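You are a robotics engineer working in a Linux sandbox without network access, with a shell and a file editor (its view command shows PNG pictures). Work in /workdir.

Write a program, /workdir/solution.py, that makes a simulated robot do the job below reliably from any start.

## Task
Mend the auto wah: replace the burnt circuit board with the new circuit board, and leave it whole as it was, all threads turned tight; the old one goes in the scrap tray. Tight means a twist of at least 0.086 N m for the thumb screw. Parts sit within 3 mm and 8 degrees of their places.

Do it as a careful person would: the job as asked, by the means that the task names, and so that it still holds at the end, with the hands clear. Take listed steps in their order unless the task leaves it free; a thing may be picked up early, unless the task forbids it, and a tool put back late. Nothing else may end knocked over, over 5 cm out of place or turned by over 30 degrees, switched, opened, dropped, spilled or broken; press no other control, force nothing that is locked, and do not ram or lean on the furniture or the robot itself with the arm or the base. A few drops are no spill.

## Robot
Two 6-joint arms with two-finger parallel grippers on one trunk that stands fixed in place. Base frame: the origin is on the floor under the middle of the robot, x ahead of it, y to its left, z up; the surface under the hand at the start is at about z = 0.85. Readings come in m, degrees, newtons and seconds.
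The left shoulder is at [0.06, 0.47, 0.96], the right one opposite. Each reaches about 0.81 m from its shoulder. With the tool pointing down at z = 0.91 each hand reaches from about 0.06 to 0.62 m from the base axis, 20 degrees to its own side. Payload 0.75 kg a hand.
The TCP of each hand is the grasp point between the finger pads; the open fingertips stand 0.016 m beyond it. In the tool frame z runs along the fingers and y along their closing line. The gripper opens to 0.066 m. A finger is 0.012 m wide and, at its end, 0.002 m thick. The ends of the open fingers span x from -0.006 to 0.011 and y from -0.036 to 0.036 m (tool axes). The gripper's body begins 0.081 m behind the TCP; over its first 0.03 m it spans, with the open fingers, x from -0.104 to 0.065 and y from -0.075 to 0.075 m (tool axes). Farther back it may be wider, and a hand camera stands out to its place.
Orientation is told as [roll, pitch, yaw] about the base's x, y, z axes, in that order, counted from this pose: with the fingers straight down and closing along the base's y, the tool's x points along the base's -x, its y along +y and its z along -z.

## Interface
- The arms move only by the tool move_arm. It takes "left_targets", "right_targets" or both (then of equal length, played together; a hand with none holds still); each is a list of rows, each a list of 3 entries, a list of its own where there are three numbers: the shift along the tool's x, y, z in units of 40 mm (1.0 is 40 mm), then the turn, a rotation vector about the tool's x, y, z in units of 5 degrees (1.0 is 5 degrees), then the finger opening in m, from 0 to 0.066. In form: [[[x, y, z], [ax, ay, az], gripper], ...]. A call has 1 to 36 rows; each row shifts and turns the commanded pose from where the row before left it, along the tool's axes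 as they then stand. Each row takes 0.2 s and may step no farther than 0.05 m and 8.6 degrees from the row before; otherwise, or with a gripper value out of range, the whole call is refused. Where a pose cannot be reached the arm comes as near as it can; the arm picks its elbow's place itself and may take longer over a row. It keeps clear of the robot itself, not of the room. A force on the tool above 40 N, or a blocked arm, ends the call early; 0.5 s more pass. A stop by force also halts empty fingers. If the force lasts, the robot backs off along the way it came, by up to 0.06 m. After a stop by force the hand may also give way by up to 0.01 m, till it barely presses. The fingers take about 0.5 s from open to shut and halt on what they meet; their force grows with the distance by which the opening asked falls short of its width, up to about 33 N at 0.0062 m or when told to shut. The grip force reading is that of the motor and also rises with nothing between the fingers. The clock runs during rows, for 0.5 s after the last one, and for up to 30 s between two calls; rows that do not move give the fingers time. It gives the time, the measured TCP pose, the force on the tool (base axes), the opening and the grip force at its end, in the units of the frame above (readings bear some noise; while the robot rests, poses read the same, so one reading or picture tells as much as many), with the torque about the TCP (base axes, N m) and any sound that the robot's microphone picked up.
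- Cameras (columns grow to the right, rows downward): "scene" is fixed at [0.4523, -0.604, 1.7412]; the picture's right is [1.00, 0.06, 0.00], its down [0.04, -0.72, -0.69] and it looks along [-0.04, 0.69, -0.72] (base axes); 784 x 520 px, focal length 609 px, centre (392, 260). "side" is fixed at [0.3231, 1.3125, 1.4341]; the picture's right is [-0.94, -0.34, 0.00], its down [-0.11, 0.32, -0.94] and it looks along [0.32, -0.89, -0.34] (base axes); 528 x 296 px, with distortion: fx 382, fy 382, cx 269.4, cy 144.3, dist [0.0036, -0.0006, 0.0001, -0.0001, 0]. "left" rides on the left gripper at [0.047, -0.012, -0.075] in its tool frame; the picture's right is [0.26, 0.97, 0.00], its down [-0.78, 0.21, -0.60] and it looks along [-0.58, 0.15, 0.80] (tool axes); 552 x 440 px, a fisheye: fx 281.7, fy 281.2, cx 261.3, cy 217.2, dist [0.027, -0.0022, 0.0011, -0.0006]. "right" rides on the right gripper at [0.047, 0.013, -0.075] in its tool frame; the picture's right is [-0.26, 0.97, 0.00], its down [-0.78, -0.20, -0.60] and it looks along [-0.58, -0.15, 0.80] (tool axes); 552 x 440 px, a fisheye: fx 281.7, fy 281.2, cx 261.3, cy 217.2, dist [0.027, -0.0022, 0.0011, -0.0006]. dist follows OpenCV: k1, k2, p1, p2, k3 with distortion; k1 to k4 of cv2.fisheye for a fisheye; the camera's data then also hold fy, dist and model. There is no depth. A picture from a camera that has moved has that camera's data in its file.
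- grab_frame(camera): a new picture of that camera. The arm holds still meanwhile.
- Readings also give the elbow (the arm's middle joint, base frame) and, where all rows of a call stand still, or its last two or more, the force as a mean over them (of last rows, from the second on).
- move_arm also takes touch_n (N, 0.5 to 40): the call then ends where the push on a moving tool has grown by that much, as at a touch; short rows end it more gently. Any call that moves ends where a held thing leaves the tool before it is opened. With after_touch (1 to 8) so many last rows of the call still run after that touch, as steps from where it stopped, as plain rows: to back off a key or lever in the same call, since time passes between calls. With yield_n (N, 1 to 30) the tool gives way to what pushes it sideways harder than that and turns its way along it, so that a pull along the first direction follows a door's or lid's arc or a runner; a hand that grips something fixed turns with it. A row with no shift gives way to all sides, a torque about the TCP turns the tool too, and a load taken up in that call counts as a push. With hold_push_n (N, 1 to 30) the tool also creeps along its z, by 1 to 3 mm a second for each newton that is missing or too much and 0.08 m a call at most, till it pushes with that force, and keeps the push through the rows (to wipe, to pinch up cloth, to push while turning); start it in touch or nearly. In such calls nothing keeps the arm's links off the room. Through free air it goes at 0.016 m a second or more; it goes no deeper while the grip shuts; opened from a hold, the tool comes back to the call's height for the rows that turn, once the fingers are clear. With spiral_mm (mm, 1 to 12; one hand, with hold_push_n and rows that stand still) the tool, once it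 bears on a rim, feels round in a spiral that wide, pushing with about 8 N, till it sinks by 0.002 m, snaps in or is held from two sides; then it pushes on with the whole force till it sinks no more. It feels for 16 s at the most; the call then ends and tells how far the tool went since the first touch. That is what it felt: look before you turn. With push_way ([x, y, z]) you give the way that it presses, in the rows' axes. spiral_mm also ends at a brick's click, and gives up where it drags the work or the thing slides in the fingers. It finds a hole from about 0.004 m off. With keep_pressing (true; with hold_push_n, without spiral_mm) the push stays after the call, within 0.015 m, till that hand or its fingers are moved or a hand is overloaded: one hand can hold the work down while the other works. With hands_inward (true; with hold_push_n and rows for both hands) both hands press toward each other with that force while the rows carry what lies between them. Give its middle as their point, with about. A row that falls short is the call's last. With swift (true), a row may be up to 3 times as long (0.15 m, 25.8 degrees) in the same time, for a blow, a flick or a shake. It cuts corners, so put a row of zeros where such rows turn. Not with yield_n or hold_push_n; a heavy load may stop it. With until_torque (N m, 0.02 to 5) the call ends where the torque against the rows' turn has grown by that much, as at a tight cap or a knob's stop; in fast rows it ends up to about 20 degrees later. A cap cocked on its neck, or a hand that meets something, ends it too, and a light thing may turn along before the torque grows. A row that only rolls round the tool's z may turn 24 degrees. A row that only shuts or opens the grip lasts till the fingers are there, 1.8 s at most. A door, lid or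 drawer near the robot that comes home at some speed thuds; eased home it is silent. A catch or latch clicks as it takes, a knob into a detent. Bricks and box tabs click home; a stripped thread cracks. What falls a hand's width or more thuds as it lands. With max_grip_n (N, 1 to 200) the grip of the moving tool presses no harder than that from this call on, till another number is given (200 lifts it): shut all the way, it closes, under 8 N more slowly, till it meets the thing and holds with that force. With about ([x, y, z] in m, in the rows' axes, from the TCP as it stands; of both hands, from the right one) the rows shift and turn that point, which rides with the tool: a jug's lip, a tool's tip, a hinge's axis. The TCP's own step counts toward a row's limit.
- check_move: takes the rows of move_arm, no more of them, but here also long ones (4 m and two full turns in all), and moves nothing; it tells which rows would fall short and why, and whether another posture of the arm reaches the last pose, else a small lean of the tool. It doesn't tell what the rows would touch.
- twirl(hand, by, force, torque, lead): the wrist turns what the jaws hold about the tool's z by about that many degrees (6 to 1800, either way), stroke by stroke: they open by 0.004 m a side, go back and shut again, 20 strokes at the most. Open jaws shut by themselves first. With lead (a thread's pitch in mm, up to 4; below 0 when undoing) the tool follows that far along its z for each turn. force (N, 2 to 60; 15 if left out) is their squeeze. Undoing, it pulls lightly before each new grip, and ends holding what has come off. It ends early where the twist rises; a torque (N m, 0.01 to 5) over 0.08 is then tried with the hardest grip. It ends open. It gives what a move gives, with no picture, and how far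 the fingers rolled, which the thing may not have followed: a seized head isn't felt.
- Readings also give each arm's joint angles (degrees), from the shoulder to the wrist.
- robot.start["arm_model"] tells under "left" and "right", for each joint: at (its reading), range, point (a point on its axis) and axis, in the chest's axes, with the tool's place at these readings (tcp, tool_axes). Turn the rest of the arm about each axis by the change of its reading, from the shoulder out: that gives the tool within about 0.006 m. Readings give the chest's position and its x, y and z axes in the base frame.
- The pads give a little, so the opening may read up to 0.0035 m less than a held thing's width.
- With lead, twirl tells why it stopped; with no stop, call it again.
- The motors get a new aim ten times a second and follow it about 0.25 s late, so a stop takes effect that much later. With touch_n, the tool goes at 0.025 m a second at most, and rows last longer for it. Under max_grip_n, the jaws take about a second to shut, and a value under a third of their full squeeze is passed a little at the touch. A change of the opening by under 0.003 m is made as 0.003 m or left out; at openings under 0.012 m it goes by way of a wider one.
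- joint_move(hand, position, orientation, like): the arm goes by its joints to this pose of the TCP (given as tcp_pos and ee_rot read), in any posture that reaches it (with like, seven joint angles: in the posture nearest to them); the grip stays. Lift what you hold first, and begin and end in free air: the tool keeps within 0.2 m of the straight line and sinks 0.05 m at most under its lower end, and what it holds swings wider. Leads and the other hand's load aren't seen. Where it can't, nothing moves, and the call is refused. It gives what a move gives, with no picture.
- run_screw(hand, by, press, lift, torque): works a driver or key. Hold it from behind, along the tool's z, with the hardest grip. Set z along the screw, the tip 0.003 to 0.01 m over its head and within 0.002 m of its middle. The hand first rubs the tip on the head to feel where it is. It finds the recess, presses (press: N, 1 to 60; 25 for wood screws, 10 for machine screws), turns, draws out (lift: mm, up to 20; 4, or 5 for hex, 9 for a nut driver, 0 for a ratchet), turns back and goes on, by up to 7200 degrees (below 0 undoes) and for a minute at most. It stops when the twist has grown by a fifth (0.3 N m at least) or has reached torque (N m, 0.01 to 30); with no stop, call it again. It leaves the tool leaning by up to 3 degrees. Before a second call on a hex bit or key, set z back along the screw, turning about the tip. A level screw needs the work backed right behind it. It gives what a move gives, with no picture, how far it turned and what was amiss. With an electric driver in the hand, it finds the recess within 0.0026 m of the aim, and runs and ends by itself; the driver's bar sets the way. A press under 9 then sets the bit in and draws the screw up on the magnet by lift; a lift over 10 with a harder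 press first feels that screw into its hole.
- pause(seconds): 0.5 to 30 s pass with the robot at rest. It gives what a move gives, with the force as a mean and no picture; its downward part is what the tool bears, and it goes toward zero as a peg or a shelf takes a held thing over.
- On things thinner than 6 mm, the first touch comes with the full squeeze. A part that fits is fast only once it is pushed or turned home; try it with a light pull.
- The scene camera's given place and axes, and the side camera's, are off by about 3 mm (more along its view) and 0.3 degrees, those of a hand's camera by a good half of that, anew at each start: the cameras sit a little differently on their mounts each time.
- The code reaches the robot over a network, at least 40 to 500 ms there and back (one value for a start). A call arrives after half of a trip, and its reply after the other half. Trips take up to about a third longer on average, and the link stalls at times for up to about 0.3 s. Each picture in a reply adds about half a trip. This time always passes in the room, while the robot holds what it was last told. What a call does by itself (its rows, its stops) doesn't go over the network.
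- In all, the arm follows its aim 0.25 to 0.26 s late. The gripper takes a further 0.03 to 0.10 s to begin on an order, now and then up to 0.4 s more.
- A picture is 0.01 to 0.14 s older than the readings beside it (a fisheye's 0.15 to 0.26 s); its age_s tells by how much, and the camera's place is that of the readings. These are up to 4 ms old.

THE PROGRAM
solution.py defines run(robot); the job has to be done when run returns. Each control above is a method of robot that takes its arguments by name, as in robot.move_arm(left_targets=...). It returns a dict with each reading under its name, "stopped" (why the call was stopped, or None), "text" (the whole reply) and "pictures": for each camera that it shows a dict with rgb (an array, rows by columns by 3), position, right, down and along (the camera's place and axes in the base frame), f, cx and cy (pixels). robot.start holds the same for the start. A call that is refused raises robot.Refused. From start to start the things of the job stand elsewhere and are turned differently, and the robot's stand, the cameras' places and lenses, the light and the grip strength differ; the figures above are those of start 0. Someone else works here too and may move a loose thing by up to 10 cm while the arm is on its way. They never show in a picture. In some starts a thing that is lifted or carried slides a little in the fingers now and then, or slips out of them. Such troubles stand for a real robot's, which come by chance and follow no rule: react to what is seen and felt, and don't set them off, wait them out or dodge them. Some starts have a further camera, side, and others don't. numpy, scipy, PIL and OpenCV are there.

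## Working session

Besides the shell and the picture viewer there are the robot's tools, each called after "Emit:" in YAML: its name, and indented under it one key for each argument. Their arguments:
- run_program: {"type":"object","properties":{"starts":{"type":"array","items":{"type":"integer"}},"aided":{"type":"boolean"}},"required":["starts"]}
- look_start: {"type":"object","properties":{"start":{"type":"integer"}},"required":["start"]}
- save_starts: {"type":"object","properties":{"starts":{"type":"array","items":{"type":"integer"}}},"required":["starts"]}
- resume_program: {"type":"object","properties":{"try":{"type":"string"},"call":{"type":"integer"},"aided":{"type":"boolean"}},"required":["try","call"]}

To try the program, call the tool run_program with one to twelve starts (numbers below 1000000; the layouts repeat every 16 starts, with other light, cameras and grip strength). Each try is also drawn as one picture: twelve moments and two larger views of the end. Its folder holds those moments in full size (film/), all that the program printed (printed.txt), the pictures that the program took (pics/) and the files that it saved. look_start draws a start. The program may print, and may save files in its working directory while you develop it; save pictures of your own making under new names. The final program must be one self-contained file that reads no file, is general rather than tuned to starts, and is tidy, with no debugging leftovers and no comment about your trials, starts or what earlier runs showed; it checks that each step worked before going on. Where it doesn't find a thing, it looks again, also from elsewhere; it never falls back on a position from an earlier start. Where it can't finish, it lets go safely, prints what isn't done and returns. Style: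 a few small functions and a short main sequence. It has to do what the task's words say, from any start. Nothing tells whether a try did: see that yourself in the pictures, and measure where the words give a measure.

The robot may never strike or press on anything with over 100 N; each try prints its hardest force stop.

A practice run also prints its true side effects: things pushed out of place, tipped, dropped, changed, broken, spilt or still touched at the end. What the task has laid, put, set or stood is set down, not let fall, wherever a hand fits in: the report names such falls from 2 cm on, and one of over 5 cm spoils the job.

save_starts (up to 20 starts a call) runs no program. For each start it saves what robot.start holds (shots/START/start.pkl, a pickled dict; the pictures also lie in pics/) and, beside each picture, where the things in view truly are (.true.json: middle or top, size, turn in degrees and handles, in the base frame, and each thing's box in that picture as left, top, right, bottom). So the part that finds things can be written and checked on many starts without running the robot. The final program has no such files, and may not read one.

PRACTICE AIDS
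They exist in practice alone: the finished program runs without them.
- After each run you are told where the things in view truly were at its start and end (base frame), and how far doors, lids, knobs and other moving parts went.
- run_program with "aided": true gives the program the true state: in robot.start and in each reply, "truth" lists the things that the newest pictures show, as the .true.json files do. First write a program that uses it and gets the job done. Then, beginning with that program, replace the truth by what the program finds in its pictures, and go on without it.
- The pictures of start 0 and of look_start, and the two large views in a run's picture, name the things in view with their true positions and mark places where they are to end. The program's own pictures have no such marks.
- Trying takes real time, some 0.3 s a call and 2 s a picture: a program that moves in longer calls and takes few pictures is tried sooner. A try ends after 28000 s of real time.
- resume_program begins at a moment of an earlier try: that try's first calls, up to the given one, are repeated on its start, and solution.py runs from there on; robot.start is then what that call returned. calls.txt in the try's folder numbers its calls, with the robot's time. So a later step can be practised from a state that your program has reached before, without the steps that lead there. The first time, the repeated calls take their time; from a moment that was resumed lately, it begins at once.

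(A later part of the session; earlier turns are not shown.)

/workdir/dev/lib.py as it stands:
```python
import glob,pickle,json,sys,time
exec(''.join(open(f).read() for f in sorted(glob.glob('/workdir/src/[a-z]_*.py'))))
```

```bash
cd /workdir && cat src/f_moves.py src/g_job.py src/z_dev.py
```

```text
# ---------------------------------------------------------------- picking and placing

def drawn_back(tool):
    """The pose from which the camera sees at travel height what it would see from tool."""
    return tool @ pose((0, 0, (TRAVEL - tool[2, 3]) / tool[2, 2]))


def visit(bench, hand, thing, tool):
    """Fly over a thing, as for a pose of the tool, and look at it; if it isn't there, search for it."""
    bench.use(hand)
    hand.opening, hand.error = WIDE, hand.anchor
    hand.fly(drawn_back(tool))
    spreads = bench.context(thing)
    if thing.root() is not bench.case:
        spreads[thing.root()] = LYING
    if not bench.look(hand, spreads, search=40):
        missing = thing if any(other.match > SEEN for other in spreads) else thing.root()
        bench.find(missing, missing.world(), 0.13, hand)
        raise Trouble(f"the {missing.name} was not where it had been")


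def approach(bench, hand, goal, thing, margin):
    """Steer to goal(), which each picture of a thing makes more exact; tells whether that was seen."""
    hand.settle(goal(), 2.5 * MM, tries=2)
    for _ in range(3):
        seen = bench.look(hand, bench.context(thing)) or bench.look(hand, bench.context(thing), search=10)
        near = hand.is_at(goal(), 2.5 * MM)
        hand.settle(goal(), margin)
        if near:
            break
    return seen


def pick(bench, hand, thing, grip):
    def goal(height=0):
        return raised(thing.world() @ grip, height)

    hand.opening = thing.grip.opening
    hand.shift(goal(35 * MM))
    if not approach(bench, hand, lambda: goal(18 * MM), thing, 1.5 * MM):
        raise Trouble(f"the {thing.name} has shifted")
    approach(bench, hand, goal, thing, 0.8 * MM)
    hand.grip(0)
    debug_reply(hand, "gripped")  # DEV
    if abs(hand.gap - thing.grip.width) > 2 * MM:
        raise Trouble(f"the grip on the {thing.name} failed")
    thing.pass_to(hand)
    hand.shift(raised(hand.tool, 14 * MM), 3 * MM)
    hand.rise()


def lower(hand, goal):
    """Go down to a pose; where the way is blocked, feel round for it."""
    hand.shift(goal, 2.5 * MM, touching=True)
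    for radius in (2 * MM, 3.5 * MM, None):
        debug_print("   lowered to", (-hand.miss(goal) / U).round(1))  # DEV
        if hand.miss(goal)[2] > -6 * MM:
            return
        if radius is None:
            raise Trouble("the way down is blocked")
        hand.wiggle(radius)


def insert(bench, hand, thing, seat, goal):
    """Bring the held thing down stop by stop, and rub it home until it is seen to sit."""
    for stop, (height, margin) in enumerate(seat.stops):
        lower(hand, goal(height))
        seen = approach(bench, hand, lambda: goal(height), seat.on, margin)
        if thing.match < SEEN or not (seen or stop):
            raise Trouble(f"the {thing.name} can't be lined up with the {seat.on.name}")
    hand.shift(goal(-4 * MM), 2.5 * MM, touching=True)
    debug_print("   pressed to", (-hand.miss(goal()) / U).round(1))  # DEV
    for radius in (2 * MM, 3.5 * MM):
        hand.wiggle(radius)
        bench.look(hand, bench.context(seat.on))
        debug_print("   rubbed to", (-hand.miss(goal()) / U).round(1))  # DEV
        debug_truth(bench, thing)  # DEV
        if seat.fits(thing):
            return
    raise Trouble(f"the {thing.name} doesn't go home")


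def put(bench, hand, thing, seat, frame):
    """Set the held thing on a seat or on the mat; tells whether it was seen there afterwards."""
    def goal(height=0):
        return raised(frame if seat is None else seat.on.world() @ frame, height) @ inv(thing.frame)

    hand.fly(goal())
    bench.look(hand, {})
    if seat:
        insert(bench, hand, thing, seat, goal)
    else:
        hand.settle(goal(15 * MM), 2 * MM, tries=3)
        hand.shift(goal(-4 * MM), 3 * MM, touching=True)
    debug_reply(hand, "down")  # DEV
    hand.grip(thing.grip.opening)
    thing.on, thing.frame = seat and seat.on, frame
    hand.shift(raised(hand.tool, 25 * MM), 5 * MM)
    hand.opening = WIDE
    hand.shift(raised(hand.tool, 10 * MM))
    seen = bench.look(hand, {**bench.context(thing), thing: UNSURE if seat else LYING}, search=16)
    if seen and seat and seat.holds(thing):
        thing.frame = frame
    debug_truth(bench, thing)  # DEV
    return seen


def move(bench, thing, seat=None):
    """Take a thing one stage on its way to a seat, or to the mat; tells whether it got through that stage."""
    hand, grip, seat, frame = bench.plan(thing, seat)
    if seat:                                # the empty hand goes there first, to learn how its readings are off
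        visit(bench, hand, seat.on, seat.on.world() @ frame @ grip)
        approach(bench, hand, lambda: raised(seat.on.world() @ frame @ grip, seat.stops[0, 0]), seat.on, 3 * MM)
    error, planned = hand.error, thing.world()
    visit(bench, hand, thing, planned @ grip)
    if (abs(step_to(thing.world(), planned)) > spread(15, 15, 8, 8)).any():
        return False
    pick(bench, hand, thing, grip)
    if seat:
        hand.error = error
    return put(bench, hand, thing, seat, frame)


def bring(bench, thing, seat):
    return seat.holds(thing) or (move(bench, thing, seat) and seat.holds(thing))


def let_go(bench):
    """After a mishap: set down what a hand still holds, or else note where it fell and free the fingers."""
    for hand in bench.hands:
        thing = bench.load(hand)
        if hand.opening and not thing:
            continue
        hand.wait()
        if thing and not hand.opening and abs(hand.gap - thing.grip.width) < 3 * MM:
            put(bench, hand, thing, None, bench.spot_for(hand, thing))
            continue
        if thing:
            thing.on, thing.frame = None, flat(*thing.world()[:2, 3], TABLE + thing.base, yaw_of(thing.world()))
        hand.grip(min(hand.gap + 8 * MM, WIDE))
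        hand.rise()
        if thing:
            bench.find(thing, thing.frame, 0.13, hand)


# ---------------------------------------------------------------- the thumb screws

LOOSE = 2 * MM                              # a head that stands higher than this over the plate is not down


def head_grip(screw, yaw, height=0):
    return upright(carry(screw.world(), (0, 0, 3 * MM + TIP + height)), yaw)


def go_to_screw(bench, screw):
    """Bring the nearer hand over a screw, with its fingers a little wider than the head."""
    hand = min(bench.hands, key=lambda h: norm(h.arm(head_grip(screw, 0))))
    visit(bench, hand, screw, head_grip(screw, 0))
    hand.opening = 26 * MM
    if not approach(bench, hand, lambda: head_grip(screw, 0, 12 * MM), screw, 1.5 * MM):
        raise Trouble("the back plate has shifted")
    hand.shift(head_grip(screw, 0), 5 * MM)
    return hand


def take_head(bench, hand, screw, roll):
    """Open the fingers, wind the wrist back to this angle and grip the head; tells how high that stands."""
    hand.grip(26 * MM, roll)
    yaw = heading(hand.tool)
    approach(bench, hand, lambda: head_grip(screw, yaw), screw, 1.1 * MM)
    hand.grip(0)
    if abs(hand.gap - 14.5 * MM) > 2 * MM:
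        raise Trouble("the grip on a thumb screw failed")
    return screw.frame[2, 3] - SCREW_SEATS[0][2, 3]


def undo(bench, screw):
    """Turn a screw back until it has risen out of its thread."""
    hand = go_to_screw(bench, screw)
    for stroke in range(12):
        height = take_head(bench, hand, screw, -ROLL)
        hand.send(hand.rolls(hand.aim, ROLL))
        if stroke >= 7 and height > LOOSE:
            hand.grip(26 * MM)
            return True
    raise Trouble("a thumb screw doesn't come loose")


def tighten(bench, screw):
    """Turn a screw in until its head is down and it resists with well over the twist that counts as tight."""
    hand = go_to_screw(bench, screw)
    for twist in [0.15] * 8 + [0.11] * 4:   # fingers that slip on the head before the first still reach the second
        height = take_head(bench, hand, screw, ROLL)
        hand.shift(raised(hand.tool, -1.5 * MM), touching=True)
        hand.send(hand.rolls(hand.aim, -ROLL, 9.5 * DEG), until_torque=twist)
        debug_reply(hand, "turned %.1f" % (height / MM))  # DEV
        if hand.reply["stopped"] and height < LOOSE:
            hand.grip(26 * MM)
            debug_truth(bench, screw)  # DEV
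            return True
    raise Trouble("a thumb screw doesn't get tight")


# ---------------------------------------------------------------- the job

def survey(bench):
    """Find the pedal, the new board and the tray, and show the pedal to each hand that can work at it."""
    bench.find(bench.case, flat(0.38, 0.05, 0), 0.25)
    for thing in (bench.new, bench.tray):
        bench.find(thing, flat(0.38, bench.case.frame[1, 3] - 0.15, 0), 0.25)
    view, doubt = upright(bench.case.frame[:3, 3], 0), spread(15, 0, 0, 0.5)
    for hand in sorted(bench.hands, key=lambda h: norm(h.arm(view))):
        if np.isfinite(hand.strain(bench.case.frame @ bench.plate.grip.tools)).any():
            bench.use(hand)
            hand.fly(view)
            if not bench.look(hand, {bench.plate: FIXED, bench.case: doubt}, search=50):
                raise Trouble("the pedal was not recognised from close by")
            doubt = FIXED
    return True


def open_pedal(bench):
    if not move(bench, bench.plate):
        return False
    bench.old.on, bench.old.frame = bench.case, BOARD_SEAT
    bench.battery.on, bench.battery.frame = bench.old, BATTERY_SEAT
    return True


def steps(bench):
    """What to do, in order; each function tells whether it saw its step done."""
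    in_tray = Seat(bench.tray, [flat(0, 0, TRAY_FLOOR, yaw * DEG) for yaw in (0, 15, -15, 90, -90, 180, 165, -165)],
                   [(32, 2)], leeway=8)
    on_pins = Seat(bench.case, [BOARD_SEAT], [(28, 0.5), (11, 0.45)])
    in_pocket = Seat(bench.new, [BATTERY_SEAT], [(26, 2), (10, 0.45)])
    on_case = Seat(bench.case, [np.eye(4)], [(13, 0.6), (6, 0.4)])
    return [
        ("find the things", survey),
        ("undo the first screw", undo, bench.screws[0]),
        ("undo the second screw", undo, bench.screws[1]),
        ("take off the back plate", open_pedal),
        ("take out the battery", move, bench.battery),
        ("take out the burnt board", move, bench.old, in_tray),
        ("fit the new board", bring, bench.new, on_pins),
        ("put the burnt board in the scrap tray", bring, bench.old, in_tray),
        ("put the battery back", bring, bench.battery, in_pocket),
        ("put the back plate on", bring, bench.plate, on_case),
        ("tighten the first screw", tighten, bench.screws[0]),
        ("tighten the second screw", tighten, bench.screws[1]),
    ]


def attempt(bench, step, *things, tries=8):
    """Try a step until it is done, each time with empty hands."""
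    for _ in range(tries):
        try:
            let_go(bench)
            if step(bench, *things):
                return True
        except (Trouble, bench.robot.Refused) as trouble:
            print(f"Setback: {trouble}.")
            debug_trouble(bench, trouble)  # DEV
    return False


def withdraw(bench):
    bench.use(None)
    return True


def run(robot):
    robot = Proxy(robot)  # DEV
    bench = Bench(robot)
    to_do = steps(bench)
    debug_resume(bench, to_do)  # DEV
    while to_do and attempt(bench, *to_do[0][1:]):
        to_do.pop(0)
        if debug_step(bench, to_do): break  # DEV
    attempt(bench, withdraw)
    print("Not done: " + ", ".join(step[0] for step in to_do) + "." if to_do else "The auto wah is mended.")
    debug_truth(bench)  # DEV


import pickle, os, copy, sys
np.set_printoptions(precision=4, suppress=True, linewidth=200)
DBG = dict(n=0, quiet=False, last=None, call=0)
RESUME = None   # (run folder, call)
STOP = None
_Picture_init = Picture.__init__
def _init(self, data):
    _Picture_init(self, data); self.data = data
Picture.__init__ = _init
U = spread(1, 1, 1, 1)
def debug_print(*a):
    if DBG['quiet']: return
    if 'log' not in DBG: DBG['log'] = open('log.txt', 'w')
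    print(*a, file=DBG['log'], flush=True)
def debug_reply(hand, tag):
    l = hand.reply; h = hand.side
    ex = [x for x in l['text'].split('\n') if not x.startswith(('left_', 'right_', 'chest', 'clock', 'left joints', 'right joints', 'stops so far'))]
    if ex or tag != 'send':
        debug_print('#%d' % DBG['call'], tag, h, 't=%.1f' % l['clock'], 'tool', hand.tool[:3, 3], l[h + '_ee_rot'], 'F', l[h + '_wrist_force'], 'T', l[h + '_ft_torque'], 'gap', l[h + '_finger_gap'], l[h + '_grip_force'], ' | '.join(ex))
def debug_miss(hand, goal, before, turns, slope, touching):
    debug_print('   miss', (hand.miss(goal) / U).round(1), 'bias', (hand.bias / U).round(1), 'touch' if touching else '')
    with open('moves.pkl', 'ab') as f:
        pickle.dump(dict(side=hand.side, call=DBG['call'], before=before, read=hand.read, aim=hand.aim, turns=turns, slope=slope, slope2=hand.jacobian(), touching=touching,
                         bias=hand.bias.copy(), miss=hand.miss(goal), joints=hand.joints, shoulder=hand.shoulder, F=hand.reply[hand.side + '_wrist_force']), f)
def _state(bench):
    ids = {x: k for k, x in enumerate(bench.things + bench.hands)}
    return dict(things=[(ids.get(t.on), t.frame) for t in bench.things],
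                hands=[{k: v for k, v in vars(h).items() if k not in ('robot', 'rest')} for h in bench.hands])
def _restore(bench, state):
    every = bench.things + bench.hands
    for t, (on, frame) in zip(bench.things, state['things']): t.on, t.frame = None if on is None else every[on], frame
    for h, d in zip(bench.hands, state['hands']): vars(h).update(d)
def debug_shot(hand, picture, spreads=(), search=0, tag=''):
    bench = DBG['bench']
    d = dict(pic=_pack(dict(pictures=dict(p=picture.data)))['pictures']['p'], cam=hand.side, tag=tag or DBG.get('step', ''), state=_state(bench),
             spreads=[(bench.things.index(t), s) for t, s in dict(spreads).items()], truth=DBG.get('truth'), search=search, call=DBG['call'])
    DBG['last'] = d; DBG['lastpic'] = picture; DBG['dump'] = bool(spreads)
    DBG['n'] += 1; pickle.dump(d, open('shot%03d.pkl' % DBG['n'], 'wb'))
    if not spreads: debug_print('   SHOT', DBG['n'], '#%d' % DBG['call'], hand.side)
def debug_fit(picture, edges, close):
    picture.fit = [(e[2], e[5], c) for e, c in zip(edges, close)]
    if DBG.get('lastpic') is picture:
        DBG['last']['fit'] = picture.fit
        pickle.dump(DBG['last'], open('shot%03d.pkl' % DBG['n'], 'wb'))
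def _show(t):
    f = t.frame
    if isinstance(t.on, Hand): f = pose(turn=POINT_DOWN) @ f
    r = Rotation.from_matrix(f[:3, :3]).as_euler('xyz', degrees=True)
    return '%s %.2f %s %s' % (t.name.split()[-1], t.match, (f[:3, 3] / MM).round(1).tolist(), r.round(1).tolist())
def debug_look(hand, spreads):
    debug_print('   LOOK', DBG['n'], '#%d' % DBG['call'], hand.side, (hand.error / U).round(1), ' | '.join(_show(t) for t in spreads))
def debug_plan(bench, thing, hand, grip, goal, cost):
    g = thing.grip.tools[grip]
    debug_print('   PLAN', thing.name, bench.hands[hand].side, 'yaw', round(heading(g) / DEG), 'lean', round(np.arcsin((spin((0, 0, -heading(g))) @ g[:3, 2])[0]) / DEG),
                'to', goal[0] and goal[0].on.name, goal[1][:3, 3], round(yaw_of(goal[1]) / DEG), 'cost %.2f' % cost)
def debug_truth(bench, thing=None):
    if 'truth' not in bench.robot.start: return
    for t in bench.robot.grab_frame(camera='scene')['truth']:
        names = ('board', 'blue batt', 'plate', 'screw', 'pedal case', 'scrap') if thing is None else (thing.name.split()[0].replace('battery', 'blue batt'), 'pedal case')
        if any(n in t['name'] for n in names) and 'centre' in t:
            debug_print('   TRUE', t['name'], t['centre'], t['yaw'], t['tilt'], t['foot_top_z'])
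def debug_step(bench, to_do):
    DBG['step'] = to_do[0][0] if to_do else 'end'
    clock = max(h.reply['clock'] for h in bench.hands)
    debug_print('=== STEP', DBG['step'], '#%d' % DBG['call'], 't=%.0f' % clock)
    pickle.dump((len(to_do), DBG['n'], _state(bench)), open('ckpt%04d.pkl' % DBG['call'], 'wb'))
    DBG['to_do'] = to_do
    return STOP is not None and STOP in DBG['step']
def debug_trouble(bench, trouble):
    debug_print('!!! TROUBLE', trouble, '#%d' % DBG['call'], 't=%.0f' % max(h.reply['clock'] for h in bench.hands))
    debug_truth(bench)
    if 'to_do' in DBG: pickle.dump((len(DBG['to_do']), DBG['n'], _state(bench)), open('ckpt%04d.pkl' % DBG['call'], 'wb'))
    DBG['troubles'] = DBG.get('troubles', 0) + 1
    if DBG['troubles'] > MAX_TROUBLES: raise SystemError('too many troubles')
MAX_TROUBLES = 8
def debug_resume(bench, to_do):
    DBG['bench'] = bench
    if RESUME:
        left, DBG['n'], state = pickle.load(open('/workdir/runs/%s/ckpt%04d.pkl' % RESUME, 'rb'))
        _restore(bench, state); del to_do[:len(to_do) - left]; DBG['call'] = RESUME[1]
    DBG['to_do'] = to_do
def _pack(r):
    r = dict(r)
    if r.get('pictures'):
        r['pictures'] = {c: {**p, 'rgb': cv2.imencode('.png', p['rgb'])[1]} for c, p in r['pictures'].items()}
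    return r
class Proxy:
    def __init__(self, robot):
        self.robot = robot; self.Refused = robot.Refused
        self.start = pickle.load(open('/workdir/runs/%s/start.pkl' % RESUME[0], 'rb')) if RESUME else robot.start
        pickle.dump(self.start, open('start.pkl', 'wb'))
    def __getattr__(self, name):
        def call(**k):
            DBG['call'] += 1
            r = getattr(self.robot, name)(**k)
            if r.get('truth'): DBG['truth'] = r['truth']
            return r
        return call
```

View /workdir/start0/pics/000_scene.png

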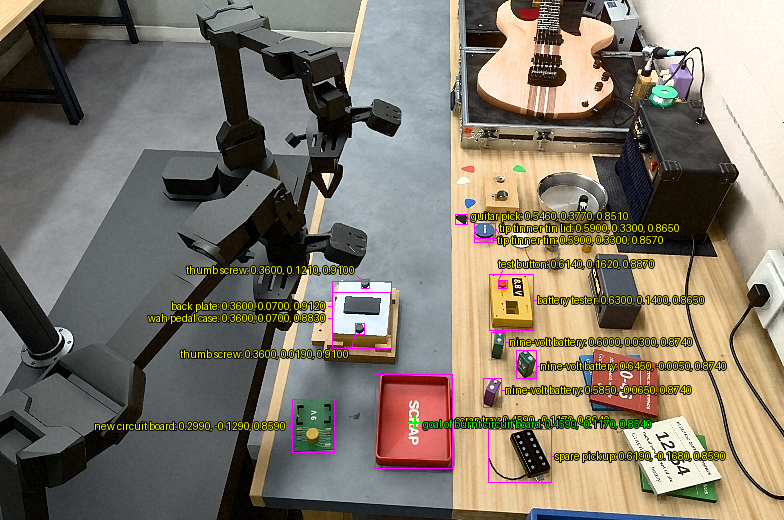

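```bash
cd /workdir && cp -r src src_old3 && cat dev/rep.py dev/multi.py dev/hist.py dev/rack2.py; ls runs; ls runs/019_start9 | head -30; cat shots/0/pics/000_scene.true.json 2>/dev/null | head -c 3500
```

```text
exec(open('/workdir/dev/lib.py').read())
DBG['quiet']=True
from PIL import Image, ImageDraw
class FakeRobot:
    def __init__(s,run): s.start=pickle.load(open(f'/workdir/runs/{run}/start.pkl','rb'))
_B={}
def get_bench(run):
    if run not in _B: _B[run]=FakeRobot(run)
    r=_B[run]
    if not hasattr(r,'hands'): r.hands=Bench(r).hands
    global Hand
    H=Hand; it=iter(r.hands); Hand=lambda *a: next(it)
    try: b=Bench(r)
    finally: Hand=H
    return b
def load(run,i):
    b=get_bench(run); s=pickle.load(open(f'/workdir/runs/{run}/shot{i:03d}.pkl','rb'))
    _restore(b,s['state']); h=b.hands[s['cam']=='right']
    p=Picture({**s['pic'],'rgb':cv2.imdecode(s['pic']['rgb'],1)}); p.hidden=finger_mask(p,h.mount,h.gap)
    return b,h,p,{b.things[k]:v for k,v in s['spreads']},s
def nshots(run): return len(glob.glob(f'/workdir/runs/{run}/shot*.pkl'))
def draw(p,sc=1,crop=None,text='',extra=()):
    im=Image.fromarray(p.data['rgb'])
    if crop: im=im.crop(crop)
    im=im.resize((int(im.width*sc),int(im.height*sc)),Image.BICUBIC);D=ImageDraw.Draw(im)
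    o0=np.array(crop[:2] if crop else (0,0))
    for uv,ok,c in getattr(p,'fit',[]):
        for q,o,k in zip((uv+.5-o0)*sc,ok,c): D.ellipse([q[0]-1,q[1]-1,q[0]+1,q[1]+1],fill=(0,255,0) if o and k else (255,0,0) if o else (255,0,255))
    for q in extra:
        q=(q+.5-o0)*sc; D.ellipse([q[0]-1,q[1]-1,q[0]+1,q[1]+1],fill=(0,255,255))
    D.text((3,3),text,fill=(255,0,255)); return im
def sheet(ims,cols=3,name='/workdir/dev/c.png'):
    w=max(i.width for i in ims);h=max(i.height for i in ims);cols=min(cols,len(ims))
    W=Image.new('RGB',(w*cols,h*((len(ims)+cols-1)//cols)))
    for k,im in enumerate(ims): W.paste(im,((k%cols)*w,(k//cols)*h))
    W.save(name)
# multi.py scale cols crop run:idx ...
import sys,subprocess
from PIL import Image
ims=[]
for a in sys.argv[4:]:
    r,i,*x=a.split(':')
    subprocess.run(['python3','/workdir/dev/show.py',r,i,sys.argv[1],'1',sys.argv[3],*x]);ims.append(Image.open('/workdir/dev/c.png').copy())
w=max(i.width for i in ims);h=max(i.height for i in ims);cols=min(int(sys.argv[2]),len(ims))
W=Image.new('RGB',(w*cols,h*((len(ims)+cols-1)//cols)))
for k,im in enumerate(ims): W.paste(im,((k%cols)*w,(k//cols)*h))
W.save('/workdir/dev/c.png')
import sys,pickle,glob,numpy as np
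run=sys.argv[1]; name=sys.argv[2]; a,b=(int(x) for x in sys.argv[3].split('-')) if len(sys.argv)>3 else (0,999)
last=None
for f in sorted(glob.glob(f'/workdir/runs/{run}/shot*.pkl')):
    if not a<=int(f[-7:-4])<=b: continue
    s=pickle.load(open(f,'rb'))
    line=' | '.join('%s y%d t%d %s'%(t['centre'],t['yaw'],t['tilt'],t['foot_top_z']) for t in s['truth'] or [] if name in t['name'] and 'centre' in t)
    if line!=last: print('  ',f[-7:-4],'#%d'%s['call'],s['tag'][:18],line)
    last=line
exec(open('/workdir/dev/rep.py').read())
z=float(sys.argv[1])*MM
ims=[]
for a in sys.argv[2:]:
    r,i=a.split(':'); run='019_start'+r; i=int(i)
    b,h,p,sp,s=load(run,i)
    b.look=None
    doubt=spread(3,2,0.5,2)
    poses=track(p,h,h.mount,{h:doubt,**sp},b.known(),20)
    cam=poses[h]@h.mount
    xs=np.arange(-135,-30,0.25)*MM; ys=np.arange(-75,75,0.25)*MM
    g=np.stack(np.meshgrid(xs,ys,[z],indexing='ij'),-1)[:,:,0]
    uv=p.pixels(carry(inv(cam)@b.case.world(),g))
    v=cv2.remap(p.data['rgb'],uv[...,0].astype('f'),uv[...,1].astype('f'),cv2.INTER_CUBIC)
    im=Image.fromarray(v);D=ImageDraw.Draw(im)
    for x in range(-130,-30,10): D.line([0,(x+135)*4,8,(x+135)*4],fill=(255,0,0)); D.text((10,(x+135)*4-5),str(x),fill=(255,0,0))
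    for y in range(-70,75,10): D.line([(y+75)*4,0,(y+75)*4,8],fill=(255,0,0)); D.text(((y+75)*4-5,10),str(y),fill=(255,0,0))
    D.text((250,400),a+' '+str(carry(inv(b.case.world()),cam[:3,3]).round(3)),fill=(0,0,255))
    ims.append(im)
sheet(ims,2)
002_start0
003_start0
004_start3
005_start3
006_start3
007_start3
008_start3
009_start3
010_start3
011_start3
012_start3
013_start3
014_start3
015_start3
016_start3
017_start1
017_start3
017_start6
017_start9
018_start1
019_start0
019_start10
019_start11
019_start13
019_start15
019_start2
019_start3
019_start5
019_start6
019_start9
calls.txt
ckpt0007.pkl
ckpt0068.pkl
ckpt0120.pkl
ckpt0150.pkl
ckpt0179.pkl
ckpt0228.pkl
ckpt0298.pkl
ckpt0356.pkl
ckpt0419.pkl
ckpt0493.pkl
ckpt0560.pkl
ckpt0612.pkl
ckpt0664.pkl
ckpt0721.pkl
film
film.png
log.txt
moves.pkl
pics
printed.txt
shot001.pkl
shot002.pkl
shot003.pkl
shot004.pkl
shot005.pkl
shot006.pkl
shot007.pkl
shot008.pkl
shot009.pkl
{"time_s": 0.0, "things": [{"name": "new circuit board", "centre": [0.299, -0.129, 0.859], "size": [0.09, 0.066, 0.018], "yaw": 97.0, "tilt": 0, "foot_top_z": [0.85, 0.868], "box": [292, 399, 334, 452]}, {"name": "back plate", "centre": [0.36, 0.07, 0.912], "size": [0.119, 0.094, 0.014], "yaw": -90.0, "tilt": 0, "foot_top_z": [0.905, 0.919], "box": [332, 281, 391, 337]}, {"name": "thumb screw", "centre": [0.36, 0.121, 0.91], "size": [0.016, 0.016, 0.022], "yaw": -90.0, "tilt": 0, "foot_top_z": [0.899, 0.92], "box": [361, 279, 369, 288]}, {"name": "thumb screw", "centre": [0.36, 0.019, 0.91], "size": [0.016, 0.016, 0.022], "yaw": -90.0, "tilt": 0, "foot_top_z": [0.899, 0.92], "box": [355, 323, 364, 334]}, {"name": "wah scrap", "top": [0.459, -0.117, 0.854], "size": [0.144, 0.109], "yaw": -89.0}, {"name": "wah pedal case", "centre": [0.36, 0.07, 0.883], "size":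 [0.119, 0.094, 0.05], "yaw": -90.0, "tilt": 0, "foot_top_z": [0.858, 0.908], "box": [332, 292, 391, 348]}, {"name": "scrap tray", "centre": [0.459, -0.117, 0.864], "size": [0.15, 0.115, 0.028], "yaw": -89.0, "tilt": 0, "foot_top_z": [0.85, 0.878], "box": [375, 374, 452, 468]}, {"name": "nine-volt battery", "centre": [0.585, -0.065, 0.874], "size": [0.026, 0.017, 0.048], "yaw": -117.0, "tilt": 0, "foot_top_z": [0.85, 0.898], "box": [483, 378, 501, 407]}, {"name": "test button", "centre": [0.614, 0.162, 0.887], "handles": [[0.614, 0.162, 0.89]], "moves": "slides", "axis": [0.0, 0.0, -1.0], "now": -0.0, "shut_open": [0.0, 0.004], "box": [498, 280, 507, 288]}, {"name": "nine-volt battery", "centre": [0.6, 0.03, 0.874], "size": [0.026, 0.017, 0.048], "yaw": -98.0, "tilt": 0, "foot_top_z": [0.85, 0.898], "box": [491, 332, 505, 359]}, {"name": "tip tinner tin lid", "centre": [0.59, 0.33, 0.865], "size": [0.044, 0.043, 0.006], "yaw": -90.0, "tilt": 0, "foot_top_z": [0.862, 0.868], "box": [474, 223, 495, 238]}, {"name": "guitar pick", "centre": [0.546, 0.377, 0.851], "size": [0.025, 0.032, 0.002], "yaw": 21.0, "tilt": 0, "foot_top_z": [0.85, 0.851], "box": [455, 214, 467, 224]}, {"name": "battery tester", "centre": [0.63, 0.14, 0.865], "size": [0.11, 0.07, 0.03], "yaw": -90.0, "tilt": 0, "foot_top_z": [0.85, 0.88], "box": [489, 274, 533, 330]}, {"name": "tip tinner tin", "centre": [0.59, 0.33, 0.857], "size": [0.04, 0.039, 0.014], "yaw": -90.0, "tilt": 0, "foot_top_z": [0.85, 0.864], "box": [474, 233, 493, 242]}, {"name": "nine-volt battery", "centre": [0.645, -0.005, 0.874], "size": [0.026, 0.017, 0.048], "yaw": -56.0, "tilt": 0, "foot_top_z": [0.85, 0.898], "box": [516, 350, 536, 378]}, {"name": "spare pickup", "centre": [0.619, -0.168, 0.859], "size": [0.084, 0.083, 0.019], "yaw":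 -70.0, "tilt": 1, "foot_top_z": [0.849, 0.869], "box": [488, 429, 551, 482]}]}
```

```bash
cd /workdir && cat dev/lib.py dev/show.py; grep -n "STEP\|TROUBLE\|PLAN" runs/019_start9/log.txt; sed -n 1,60p runs/019_start9/log.txt
```

```text
import glob,pickle,json,sys,time
exec(''.join(open(f).read() for f in sorted(glob.glob('/workdir/src/[a-z]_*.py'))))

# show.py run idx,idx,.. [scale] [cols] [crop]
import sys,pickle,glob,cv2,numpy as np
from PIL import Image, ImageDraw
d=glob.glob('/workdir/runs/%s*'%sys.argv[1])[0]
idx=[]
for x in sys.argv[2].split(','):
    a=x.split('-');idx+=list(range(int(a[0]),int(a[-1])+1))
sc=float(sys.argv[3]) if len(sys.argv)>3 else 1
cols=int(sys.argv[4]) if len(sys.argv)>4 else 3
crop=tuple(int(x) for x in sys.argv[5].split(',')) if len(sys.argv)>5 and sys.argv[5]!='-' else None
ims=[]
for i in idx:
    s=pickle.load(open(f'{d}/shot{i:03d}.pkl','rb'))
    im=Image.fromarray(cv2.imdecode(s['pic']['rgb'],1))
    if crop: im=im.crop(crop)
    im=im.resize((int(im.width*sc),int(im.height*sc)),Image.BICUBIC);D=ImageDraw.Draw(im)
    if len(sys.argv)<7:
      for uv,ok,c in s.get('fit',[]):
        for p,o,k in zip((uv+.5-(crop[:2] if crop else 0))*sc,ok,c):
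            D.ellipse([p[0]-1,p[1]-1,p[0]+1,p[1]+1],fill=(0,255,0) if o and k else (255,0,0) if o else (255,0,255))
    D.text((3,3),f"{i} {s['cam']} {s['tag']}",fill=(255,0,255))
    ims.append(im)
w=max(i.width for i in ims);h=max(i.height for i in ims)
cols=min(cols,len(ims))
W=Image.new('RGB',(w*cols,h*((len(ims)+cols-1)//cols)))
for k,im in enumerate(ims): W.paste(im,((k%cols)*w,(k//cols)*h))
W.save('/workdir/dev/c.png')
7:=== STEP undo the first screw #7 t=12
31:=== STEP undo the second screw #68 t=138
48:=== STEP take off the back plate #120 t=256
49:   PLAN back plate left yaw 0 lean 0 to None [0.3681 0.3515 0.853 ] 0 cost 0.35
75:=== STEP take out the battery #150 t=302
76:   PLAN battery left yaw 0 lean 0 to None [0.4731 0.3215 0.85  ] 0 cost 0.40
101:=== STEP take out the burnt board #179 t=348
102:   PLAN burnt board left yaw 105 lean -8 to scrap tray [0.    0.    0.004] 15 cost 0.88
146:=== STEP fit the new board #228 t=442
147:   PLAN new board left yaw 90 lean 0 to case [ 0.     0.    -0.024] 0 cost 0.00
156:   PLAN new board left yaw 90 lean 0 to case [ 0.     0.    -0.024] 0 cost 0.00
209:=== STEP put the burnt board in the scrap tray #298 t=555
210:=== STEP put the battery back #298 t=555
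211:   PLAN battery left yaw 0 lean 0 to new board [ 0.     -0.016   0.0016] 0 cost 0.00
265:!!! TROUBLE the battery doesn't go home #355 t=652
287:   PLAN battery left yaw 0 lean 0 to new board [ 0.     -0.016   0.0016] 0 cost 0.00
332:!!! TROUBLE the battery doesn't go home #418 t=763
353:   PLAN battery left yaw 0 lean 0 to new board [ 0.     -0.016   0.0016] 0 cost 0.00
410:!!! TROUBLE the battery doesn't go home #492 t=888
431:   PLAN battery left yaw 0 lean 0 to new board [ 0.     -0.016   0.0016] 0 cost 0.00
481:=== STEP put the back plate on #560 t=999
482:   PLAN back plate left yaw 0 lean 0 to case [0. 0. 0.] 0 cost 0.00
531:=== STEP tighten the first screw #612 t=1079
562:=== STEP tighten the second screw #664 t=1214
598:=== STEP end #721 t=1357
   mount left [ 0.0469 -0.0132 -0.0753] 0.9705882352941176
   mount right [ 0.046   0.0133 -0.0775] 0.9852941176470589
   search pedal [(0.96, [0.357, 0.164, 0.908], 180), (0.96, [0.357, 0.164, 0.908], 0), (0.96, [0.357, 0.17, 0.908], 0), (0.96, [0.357, 0.17, 0.908], 180)]
   search new board [(0.78, [0.281, -0.011, 0.85], -2), (0.34, [0.279, -0.031, 0.85], -3), (0.17, [0.276, 0.04, 0.85], -170), (0.31, [0.282, 0.018, 0.85], 178)]
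   search scrap tray [(0.94, [0.42, -0.018, 0.85], 175), (0.94, [0.42, -0.018, 0.85], -5), (0.42, [0.414, -0.059, 0.85], -5), (0.42, [0.414, -0.059, 0.85], 175)]
   LOOK 1 #7 left [-0.4 -0.5 -0.8 -2.2 -0.2  4.1] plate 0.62 [0.0, 0.0, 0.0] [0.0, 0.0, 0.0] | case 0.97 [368.1, 176.5, 908.0] [0.0, 0.0, -0.2]
=== STEP undo the first screw #7 t=12
   LOOK 2 #10 left [ 1.  -0.5  5.1 -4.   0.2  4.5] plate 0.75 [0.0, 0.0, 0.0] [0.0, 0.0, 0.0] | screw 1.00 [0.0, 51.0, 3.4] [0.0, 0.0, 0.0]
   miss [ 0.9 -1.1  1.9 -0.2 -0.5 -0. ] bias [ 0.3 -0.4  0.8 -0.  -0.1 -0. ] 
   LOOK 3 #13 left [ 1.9  1.1  4.5 -4.4  0.3  5. ] plate 0.73 [0.0, 0.0, 0.0] [0.0, 0.0, 0.0] | screw 0.97 [0.0, 51.0, 3.9] [0.0, 0.0, 0.0]
   miss [ 1.3 -1.3  1.9 -0.3 -0.5 -0.1] bias [ 0.7 -0.9  1.6 -0.2 -0.3 -0. ] 
   miss [ 0.4 -0.5  1.2 -0.1 -0.2 -0.1] bias [ 0.8 -1.   2.  -0.3 -0.4 -0. ] 
   LOOK 4 #17 left [ 1.7  1.6  4.3 -4.8  0.5  4.9] plate 0.73 [0.0, 0.0, 0.0] [0.0, 0.0, 0.0] | screw 0.97 [0.0, 51.0, 3.5] [0.0, 0.0, 0.0]
   miss [ 0.8 -0.5  0.1  0.5 -0.1  0.1] bias [ 1.1 -1.2  2.  -0.2 -0.4 -0. ] 
   LOOK 5 #21 left [ 0.9  2.7  3.2 -4.9  0.8  5.4] plate 0.64 [0.0, 0.0, 0.0] [0.0, 0.0, 0.0] | screw 0.78 [0.0, 51.0, 5.1] [0.0, 0.0, 0.0]
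   miss [ 0.2 -1.7  0.6  0.2 -0.   0.1] bias [ 1.2 -1.9  2.2 -0.2 -0.3  0. ] 
   miss [ 0.7  0.5  0.4  0.6 -0.2 -0. ] bias [ 1.5 -1.8  2.3 -0.2 -0.2 -0. ] 
   LOOK 6 #28 left [ 1.1  2.6  3.2 -5.   1.1  5.7] plate 0.55 [0.0, 0.0, 0.0] [0.0, 0.0, 0.0] | screw 0.72 [0.0, 51.0, 5.7] [0.0, 0.0, 0.0]
   LOOK 7 #30 left [ 1.4  2.6  3.1 -5.   1.6  5.7] plate 0.63 [0.0, 0.0, 0.0] [0.0, 0.0, 0.0] | screw 0.75 [0.0, 51.0, 5.3] [0.0, 0.0, 0.0]
   miss [ 0.4  0.7 -0.2 -0.2 -0.3 -0.1] bias [ 1.6 -1.5  2.3 -0.2 -0.2 -0. ] 
   LOOK 8 #36 left [ 1.5  2.5  2.5 -5.   1.8  5.3] plate 0.67 [0.0, 0.0, 0.0] [0.0, 0.0, 0.0] | screw 0.72 [0.0, 51.0, 5.3] [0.0, 0.0, 0.0]
   LOOK 9 #41 left [ 1.6  2.5  2.4 -5.1  1.9  5.2] plate 0.77 [0.0, 0.0, 0.0] [0.0, 0.0, 0.0] | screw 0.69 [0.0, 51.0, 5.9] [0.0, 0.0, 0.0]
   miss [-0.   0.1 -1.3 -0.1 -0.1 -0.2] bias [ 1.6 -1.5  1.8 -0.2 -0.2 -0.1] 
   LOOK 10 #47 left [ 1.7  2.7  2.2 -5.2  2.1  5. ] plate 0.74 [0.0, 0.0, 0.0] [0.0, 0.0, 0.0] | screw 0.66 [0.0, 51.0, 6.5] [0.0, 0.0, 0.0]
   miss [-0.4 -1.   0.6 -0.4 -0.1 -0.2] bias [ 1.4 -1.8  2.  -0.2 -0.2 -0.2] 
   LOOK 11 #53 left [ 1.8  2.3  2.2 -5.3  2.3  5.2] plate 0.85 [0.0, 0.0, 0.0] [0.0, 0.0, 0.0] | screw 0.72 [0.0, 51.0, 6.9] [0.0, 0.0, 0.0]
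   miss [-0.1  1.   0.2 -0.1 -0.1  0. ] bias [ 1.4 -1.5  2.  -0.1 -0.2 -0.1] 
   LOOK 12 #59 left [ 2.   2.9  1.9 -5.4  2.4  5. ] plate 0.85 [0.0, 0.0, 0.0] [0.0, 0.0, 0.0] | screw 0.62 [0.0, 51.0, 7.6] [0.0, 0.0, 0.0]
   miss [ 0.2 -0.  -0.1 -0.4 -0.1 -0.2] bias [ 1.5 -1.5  2.  -0.2 -0.2 -0.2] 
   LOOK 13 #65 left [ 1.8  2.8  2.  -5.3  2.6  4.9] plate 0.86 [0.0, 0.0, 0.0] [0.0, 0.0, 0.0] | screw 0.66 [0.0, 51.0, 8.3] [0.0, 0.0, 0.0]
=== STEP undo the second screw #68 t=138
   miss [ 0.6  1.3  1.3  0.2 -0.2  0.4] bias [ 1.6 -1.   2.5 -0.1 -0.3 -0. ] 
   miss [-0.2  0.5 -0.6  0.1  0.1  0.1] bias [ 1.6 -0.9  2.3 -0.1 -0.3 -0. ] 
   LOOK 14 #73 left [ 0.5  3.9  2.1 -5.3  3.2  3.5] plate 0.91 [0.0, 0.0, 0.0] [0.0, 0.0, 0.0] | screw 0.94 [0.0, -51.0, 1.9] [0.0, 0.0, 0.0]
   miss [ 0.2 -0.2 -0.7 -0.2 -0.4 -0. ] bias [ 1.6 -0.9  2.1 -0.1 -0.3 -0. ] 
   LOOK 15 #76 left [ 1.3  4.3  2.1 -5.4  3.2  4. ] plate 0.82 [0.0, 0.0, 0.0] [0.0, 0.0, 0.0] | screw 0.81 [0.0, -51.0, 2.0] [0.0, 0.0, 0.0]
   miss [-0.3 -0.5  1.2  0.2 -0.2 -0.3] bias [ 1.5 -1.   2.5 -0.2 -0.3 -0.1] 
   LOOK 16 #80 left [ 0.9  4.7  2.  -5.4  3.3  4.1] plate 0.92 [0.0, 0.0, 0.0] [0.0, 0.0, 0.0] | screw 0.62 [0.0, -51.0, 2.9] [0.0, 0.0, 0.0]
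   miss [ 0.4 -1.   0.8  0.1 -0.3 -0. ] bias [ 1.6 -1.3  2.8 -0.2 -0.3 -0.1] 
   LOOK 17 #86 left [ 1.3  4.9  2.3 -5.4  3.3  4.2] plate 0.89 [0.0, 0.0, 0.0] [0.0, 0.0, 0.0] | screw 0.66 [0.0, -51.0, 3.3] [0.0, 0.0, 0.0]
   LOOK 18 #91 left [ 1.2  4.5  2.3 -5.5  3.4  4.1] plate 0.89 [0.0, 0.0, 0.0] [0.0, 0.0, 0.0] | screw 0.62 [0.0, -51.0, 3.8] [0.0, 0.0, 0.0]
   LOOK 19 #96 left [ 1.5  4.6  2.2 -5.6  3.5  4.1] plate 0.92 [0.0, 0.0, 0.0] [0.0, 0.0, 0.0] | screw 0.66 [0.0, -51.0, 4.5] [0.0, 0.0, 0.0]
   LOOK 20 #101 left [ 1.2  4.4  2.1 -5.6  3.6  4.2] plate 0.95 [0.0, 0.0, 0.0] [0.0, 0.0, 0.0] | screw 0.66 [0.0, -51.0, 5.2] [0.0, 0.0, 0.0]
   LOOK 21 #106 left [ 1.5  4.5  2.  -5.7  3.6  4.4] plate 0.91 [0.0, 0.0, 0.0] [0.0, 0.0, 0.0] | screw 0.69 [0.0, -51.0, 5.6] [0.0, 0.0, 0.0]
   LOOK 22 #111 left [ 1.3  5.   2.  -5.7  3.7  4.2] plate 0.96 [0.0, 0.0, 0.0] [0.0, 0.0, 0.0] | screw 0.72 [0.0, -51.0, 6.1] [0.0, 0.0, 0.0]
   miss [ 0.4 -0.7 -0.1 -0.4 -0.2  0.2] bias [ 1.7 -1.5  2.7 -0.3 -0.3 -0.1] 
   LOOK 23 #117 left [ 1.4  4.9  1.9 -5.7  3.7  4.2] plate 0.90 [0.0, 0.0, 0.0] [0.0, 0.0, 0.0] | screw 0.72 [0.0, -51.0, 6.0] [0.0, 0.0, 0.0]
=== STEP take off the back plate #120 t=256
   PLAN back plate left yaw 0 lean 0 to None [0.3681 0.3515 0.853 ] 0 cost 0.35
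   miss [-0.8  1.9  1.4  0.2  0.   0.6] bias [ 1.5 -0.7  3.3 -0.3 -0.4  0.2] 
   miss [-0.8  1.2  1.   0.   0.   0. ] bias [ 1.2 -0.2  3.6 -0.3 -0.4  0.2] 
   LOOK 24 #125 left [ 1.4  4.7  2.  -6.   3.3  4.1] plate 0.87 [0.0, 0.0, 0.0] [0.0, 0.0, 0.0]
   miss [-1.1 -0.2 -2.  -0.4  0.6 -0. ] bias [ 0.8 -0.3  2.8 -0.3 -0.3  0.2] 
   miss [ 0.4 -0.6 -0.3 -0.2  0.6 -0.1] bias [ 0.9 -0.5  2.7 -0.3 -0.2  0.2] 
   LOOK 25 #129 left [ 1.2  4.5  1.2 -5.8  3.1  4.4] plate 0.84 [0.0, 0.0, 0.0] [0.0, 0.0, 0.0]
   miss [ 1.4 -0.8 -0.5  0.2  0.1 -0.2] bias [ 1.6 -0.8  2.6 -0.2 -0.2  0.1] 
   LOOK 26 #132 left [ 1.8  4.2  1.7 -5.8  3.   4.8] plate 0.88 [0.0, 0.0, 0.0] [0.0, 0.0, 0.0]
   miss [ 1.3 -0.9 -0.9  0.1 -0.   0.4] bias [ 2.1 -1.1  2.3 -0.2 -0.2  0.3] 
   miss [-0.1 -1.5 -0.5 -0.2  0.1  0.1] bias [ 2.1 -1.7  2.1 -0.3 -0.2  0.3] 
   miss [-0.2  0.4 -0.6  0.3  0.1 -0. ] bias [ 2.  -1.6  1.9 -0.2 -0.2  0.3] 
```

```bash
cd /workdir && python3 dev/multi.py 1 3 0,0,552,440 019_start9:1 019_start9:3 019_start9:5 019_start9:6 019_start9:14 019_start9:15 2>&1 | tail -5
```

```text
(no output)
```

View /workdir/dev/c.png

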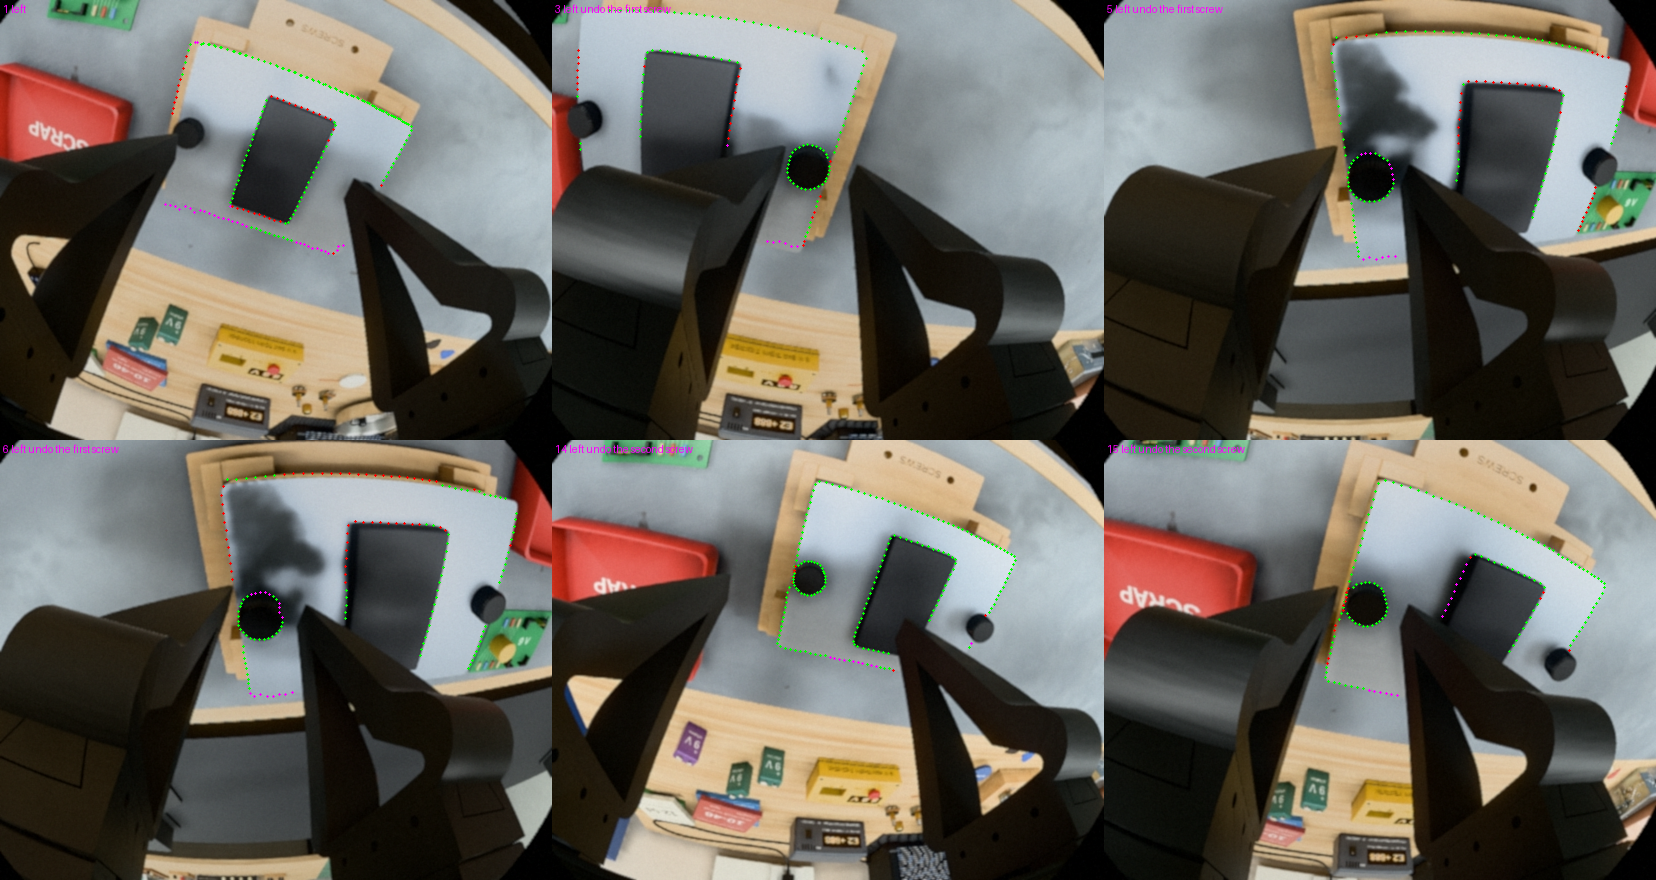

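```bash
cd /workdir && grep -n "spiral\|hold_push" -r src_old1 src_old2 dev/*.py | head -20; grep -l "spiral" runs/*/calls.txt runs/*/printed.txt runs/*/log.txt 2>/dev/null; grep -h -i "spiral\|felt\|sank" runs/*/printed.txt runs/*/log.txt 2>/dev/null | cut -c1-420 | head -20; head -12 runs/019_start9/calls.txt | cut -c1-200
```

```text
1 0.3 s grab_frame
2 2.3 s grab_frame
3 3.4 s grab_frame
4 8.2 s move_arm
5 10.5 s move_arm
6 11.9 s pause
7 12.3 s grab_frame
8 14.5 s move_arm
9 15.9 s pause
10 16.3 s grab_frame
11 18.8 s move_arm
12 20.1 s pause
```

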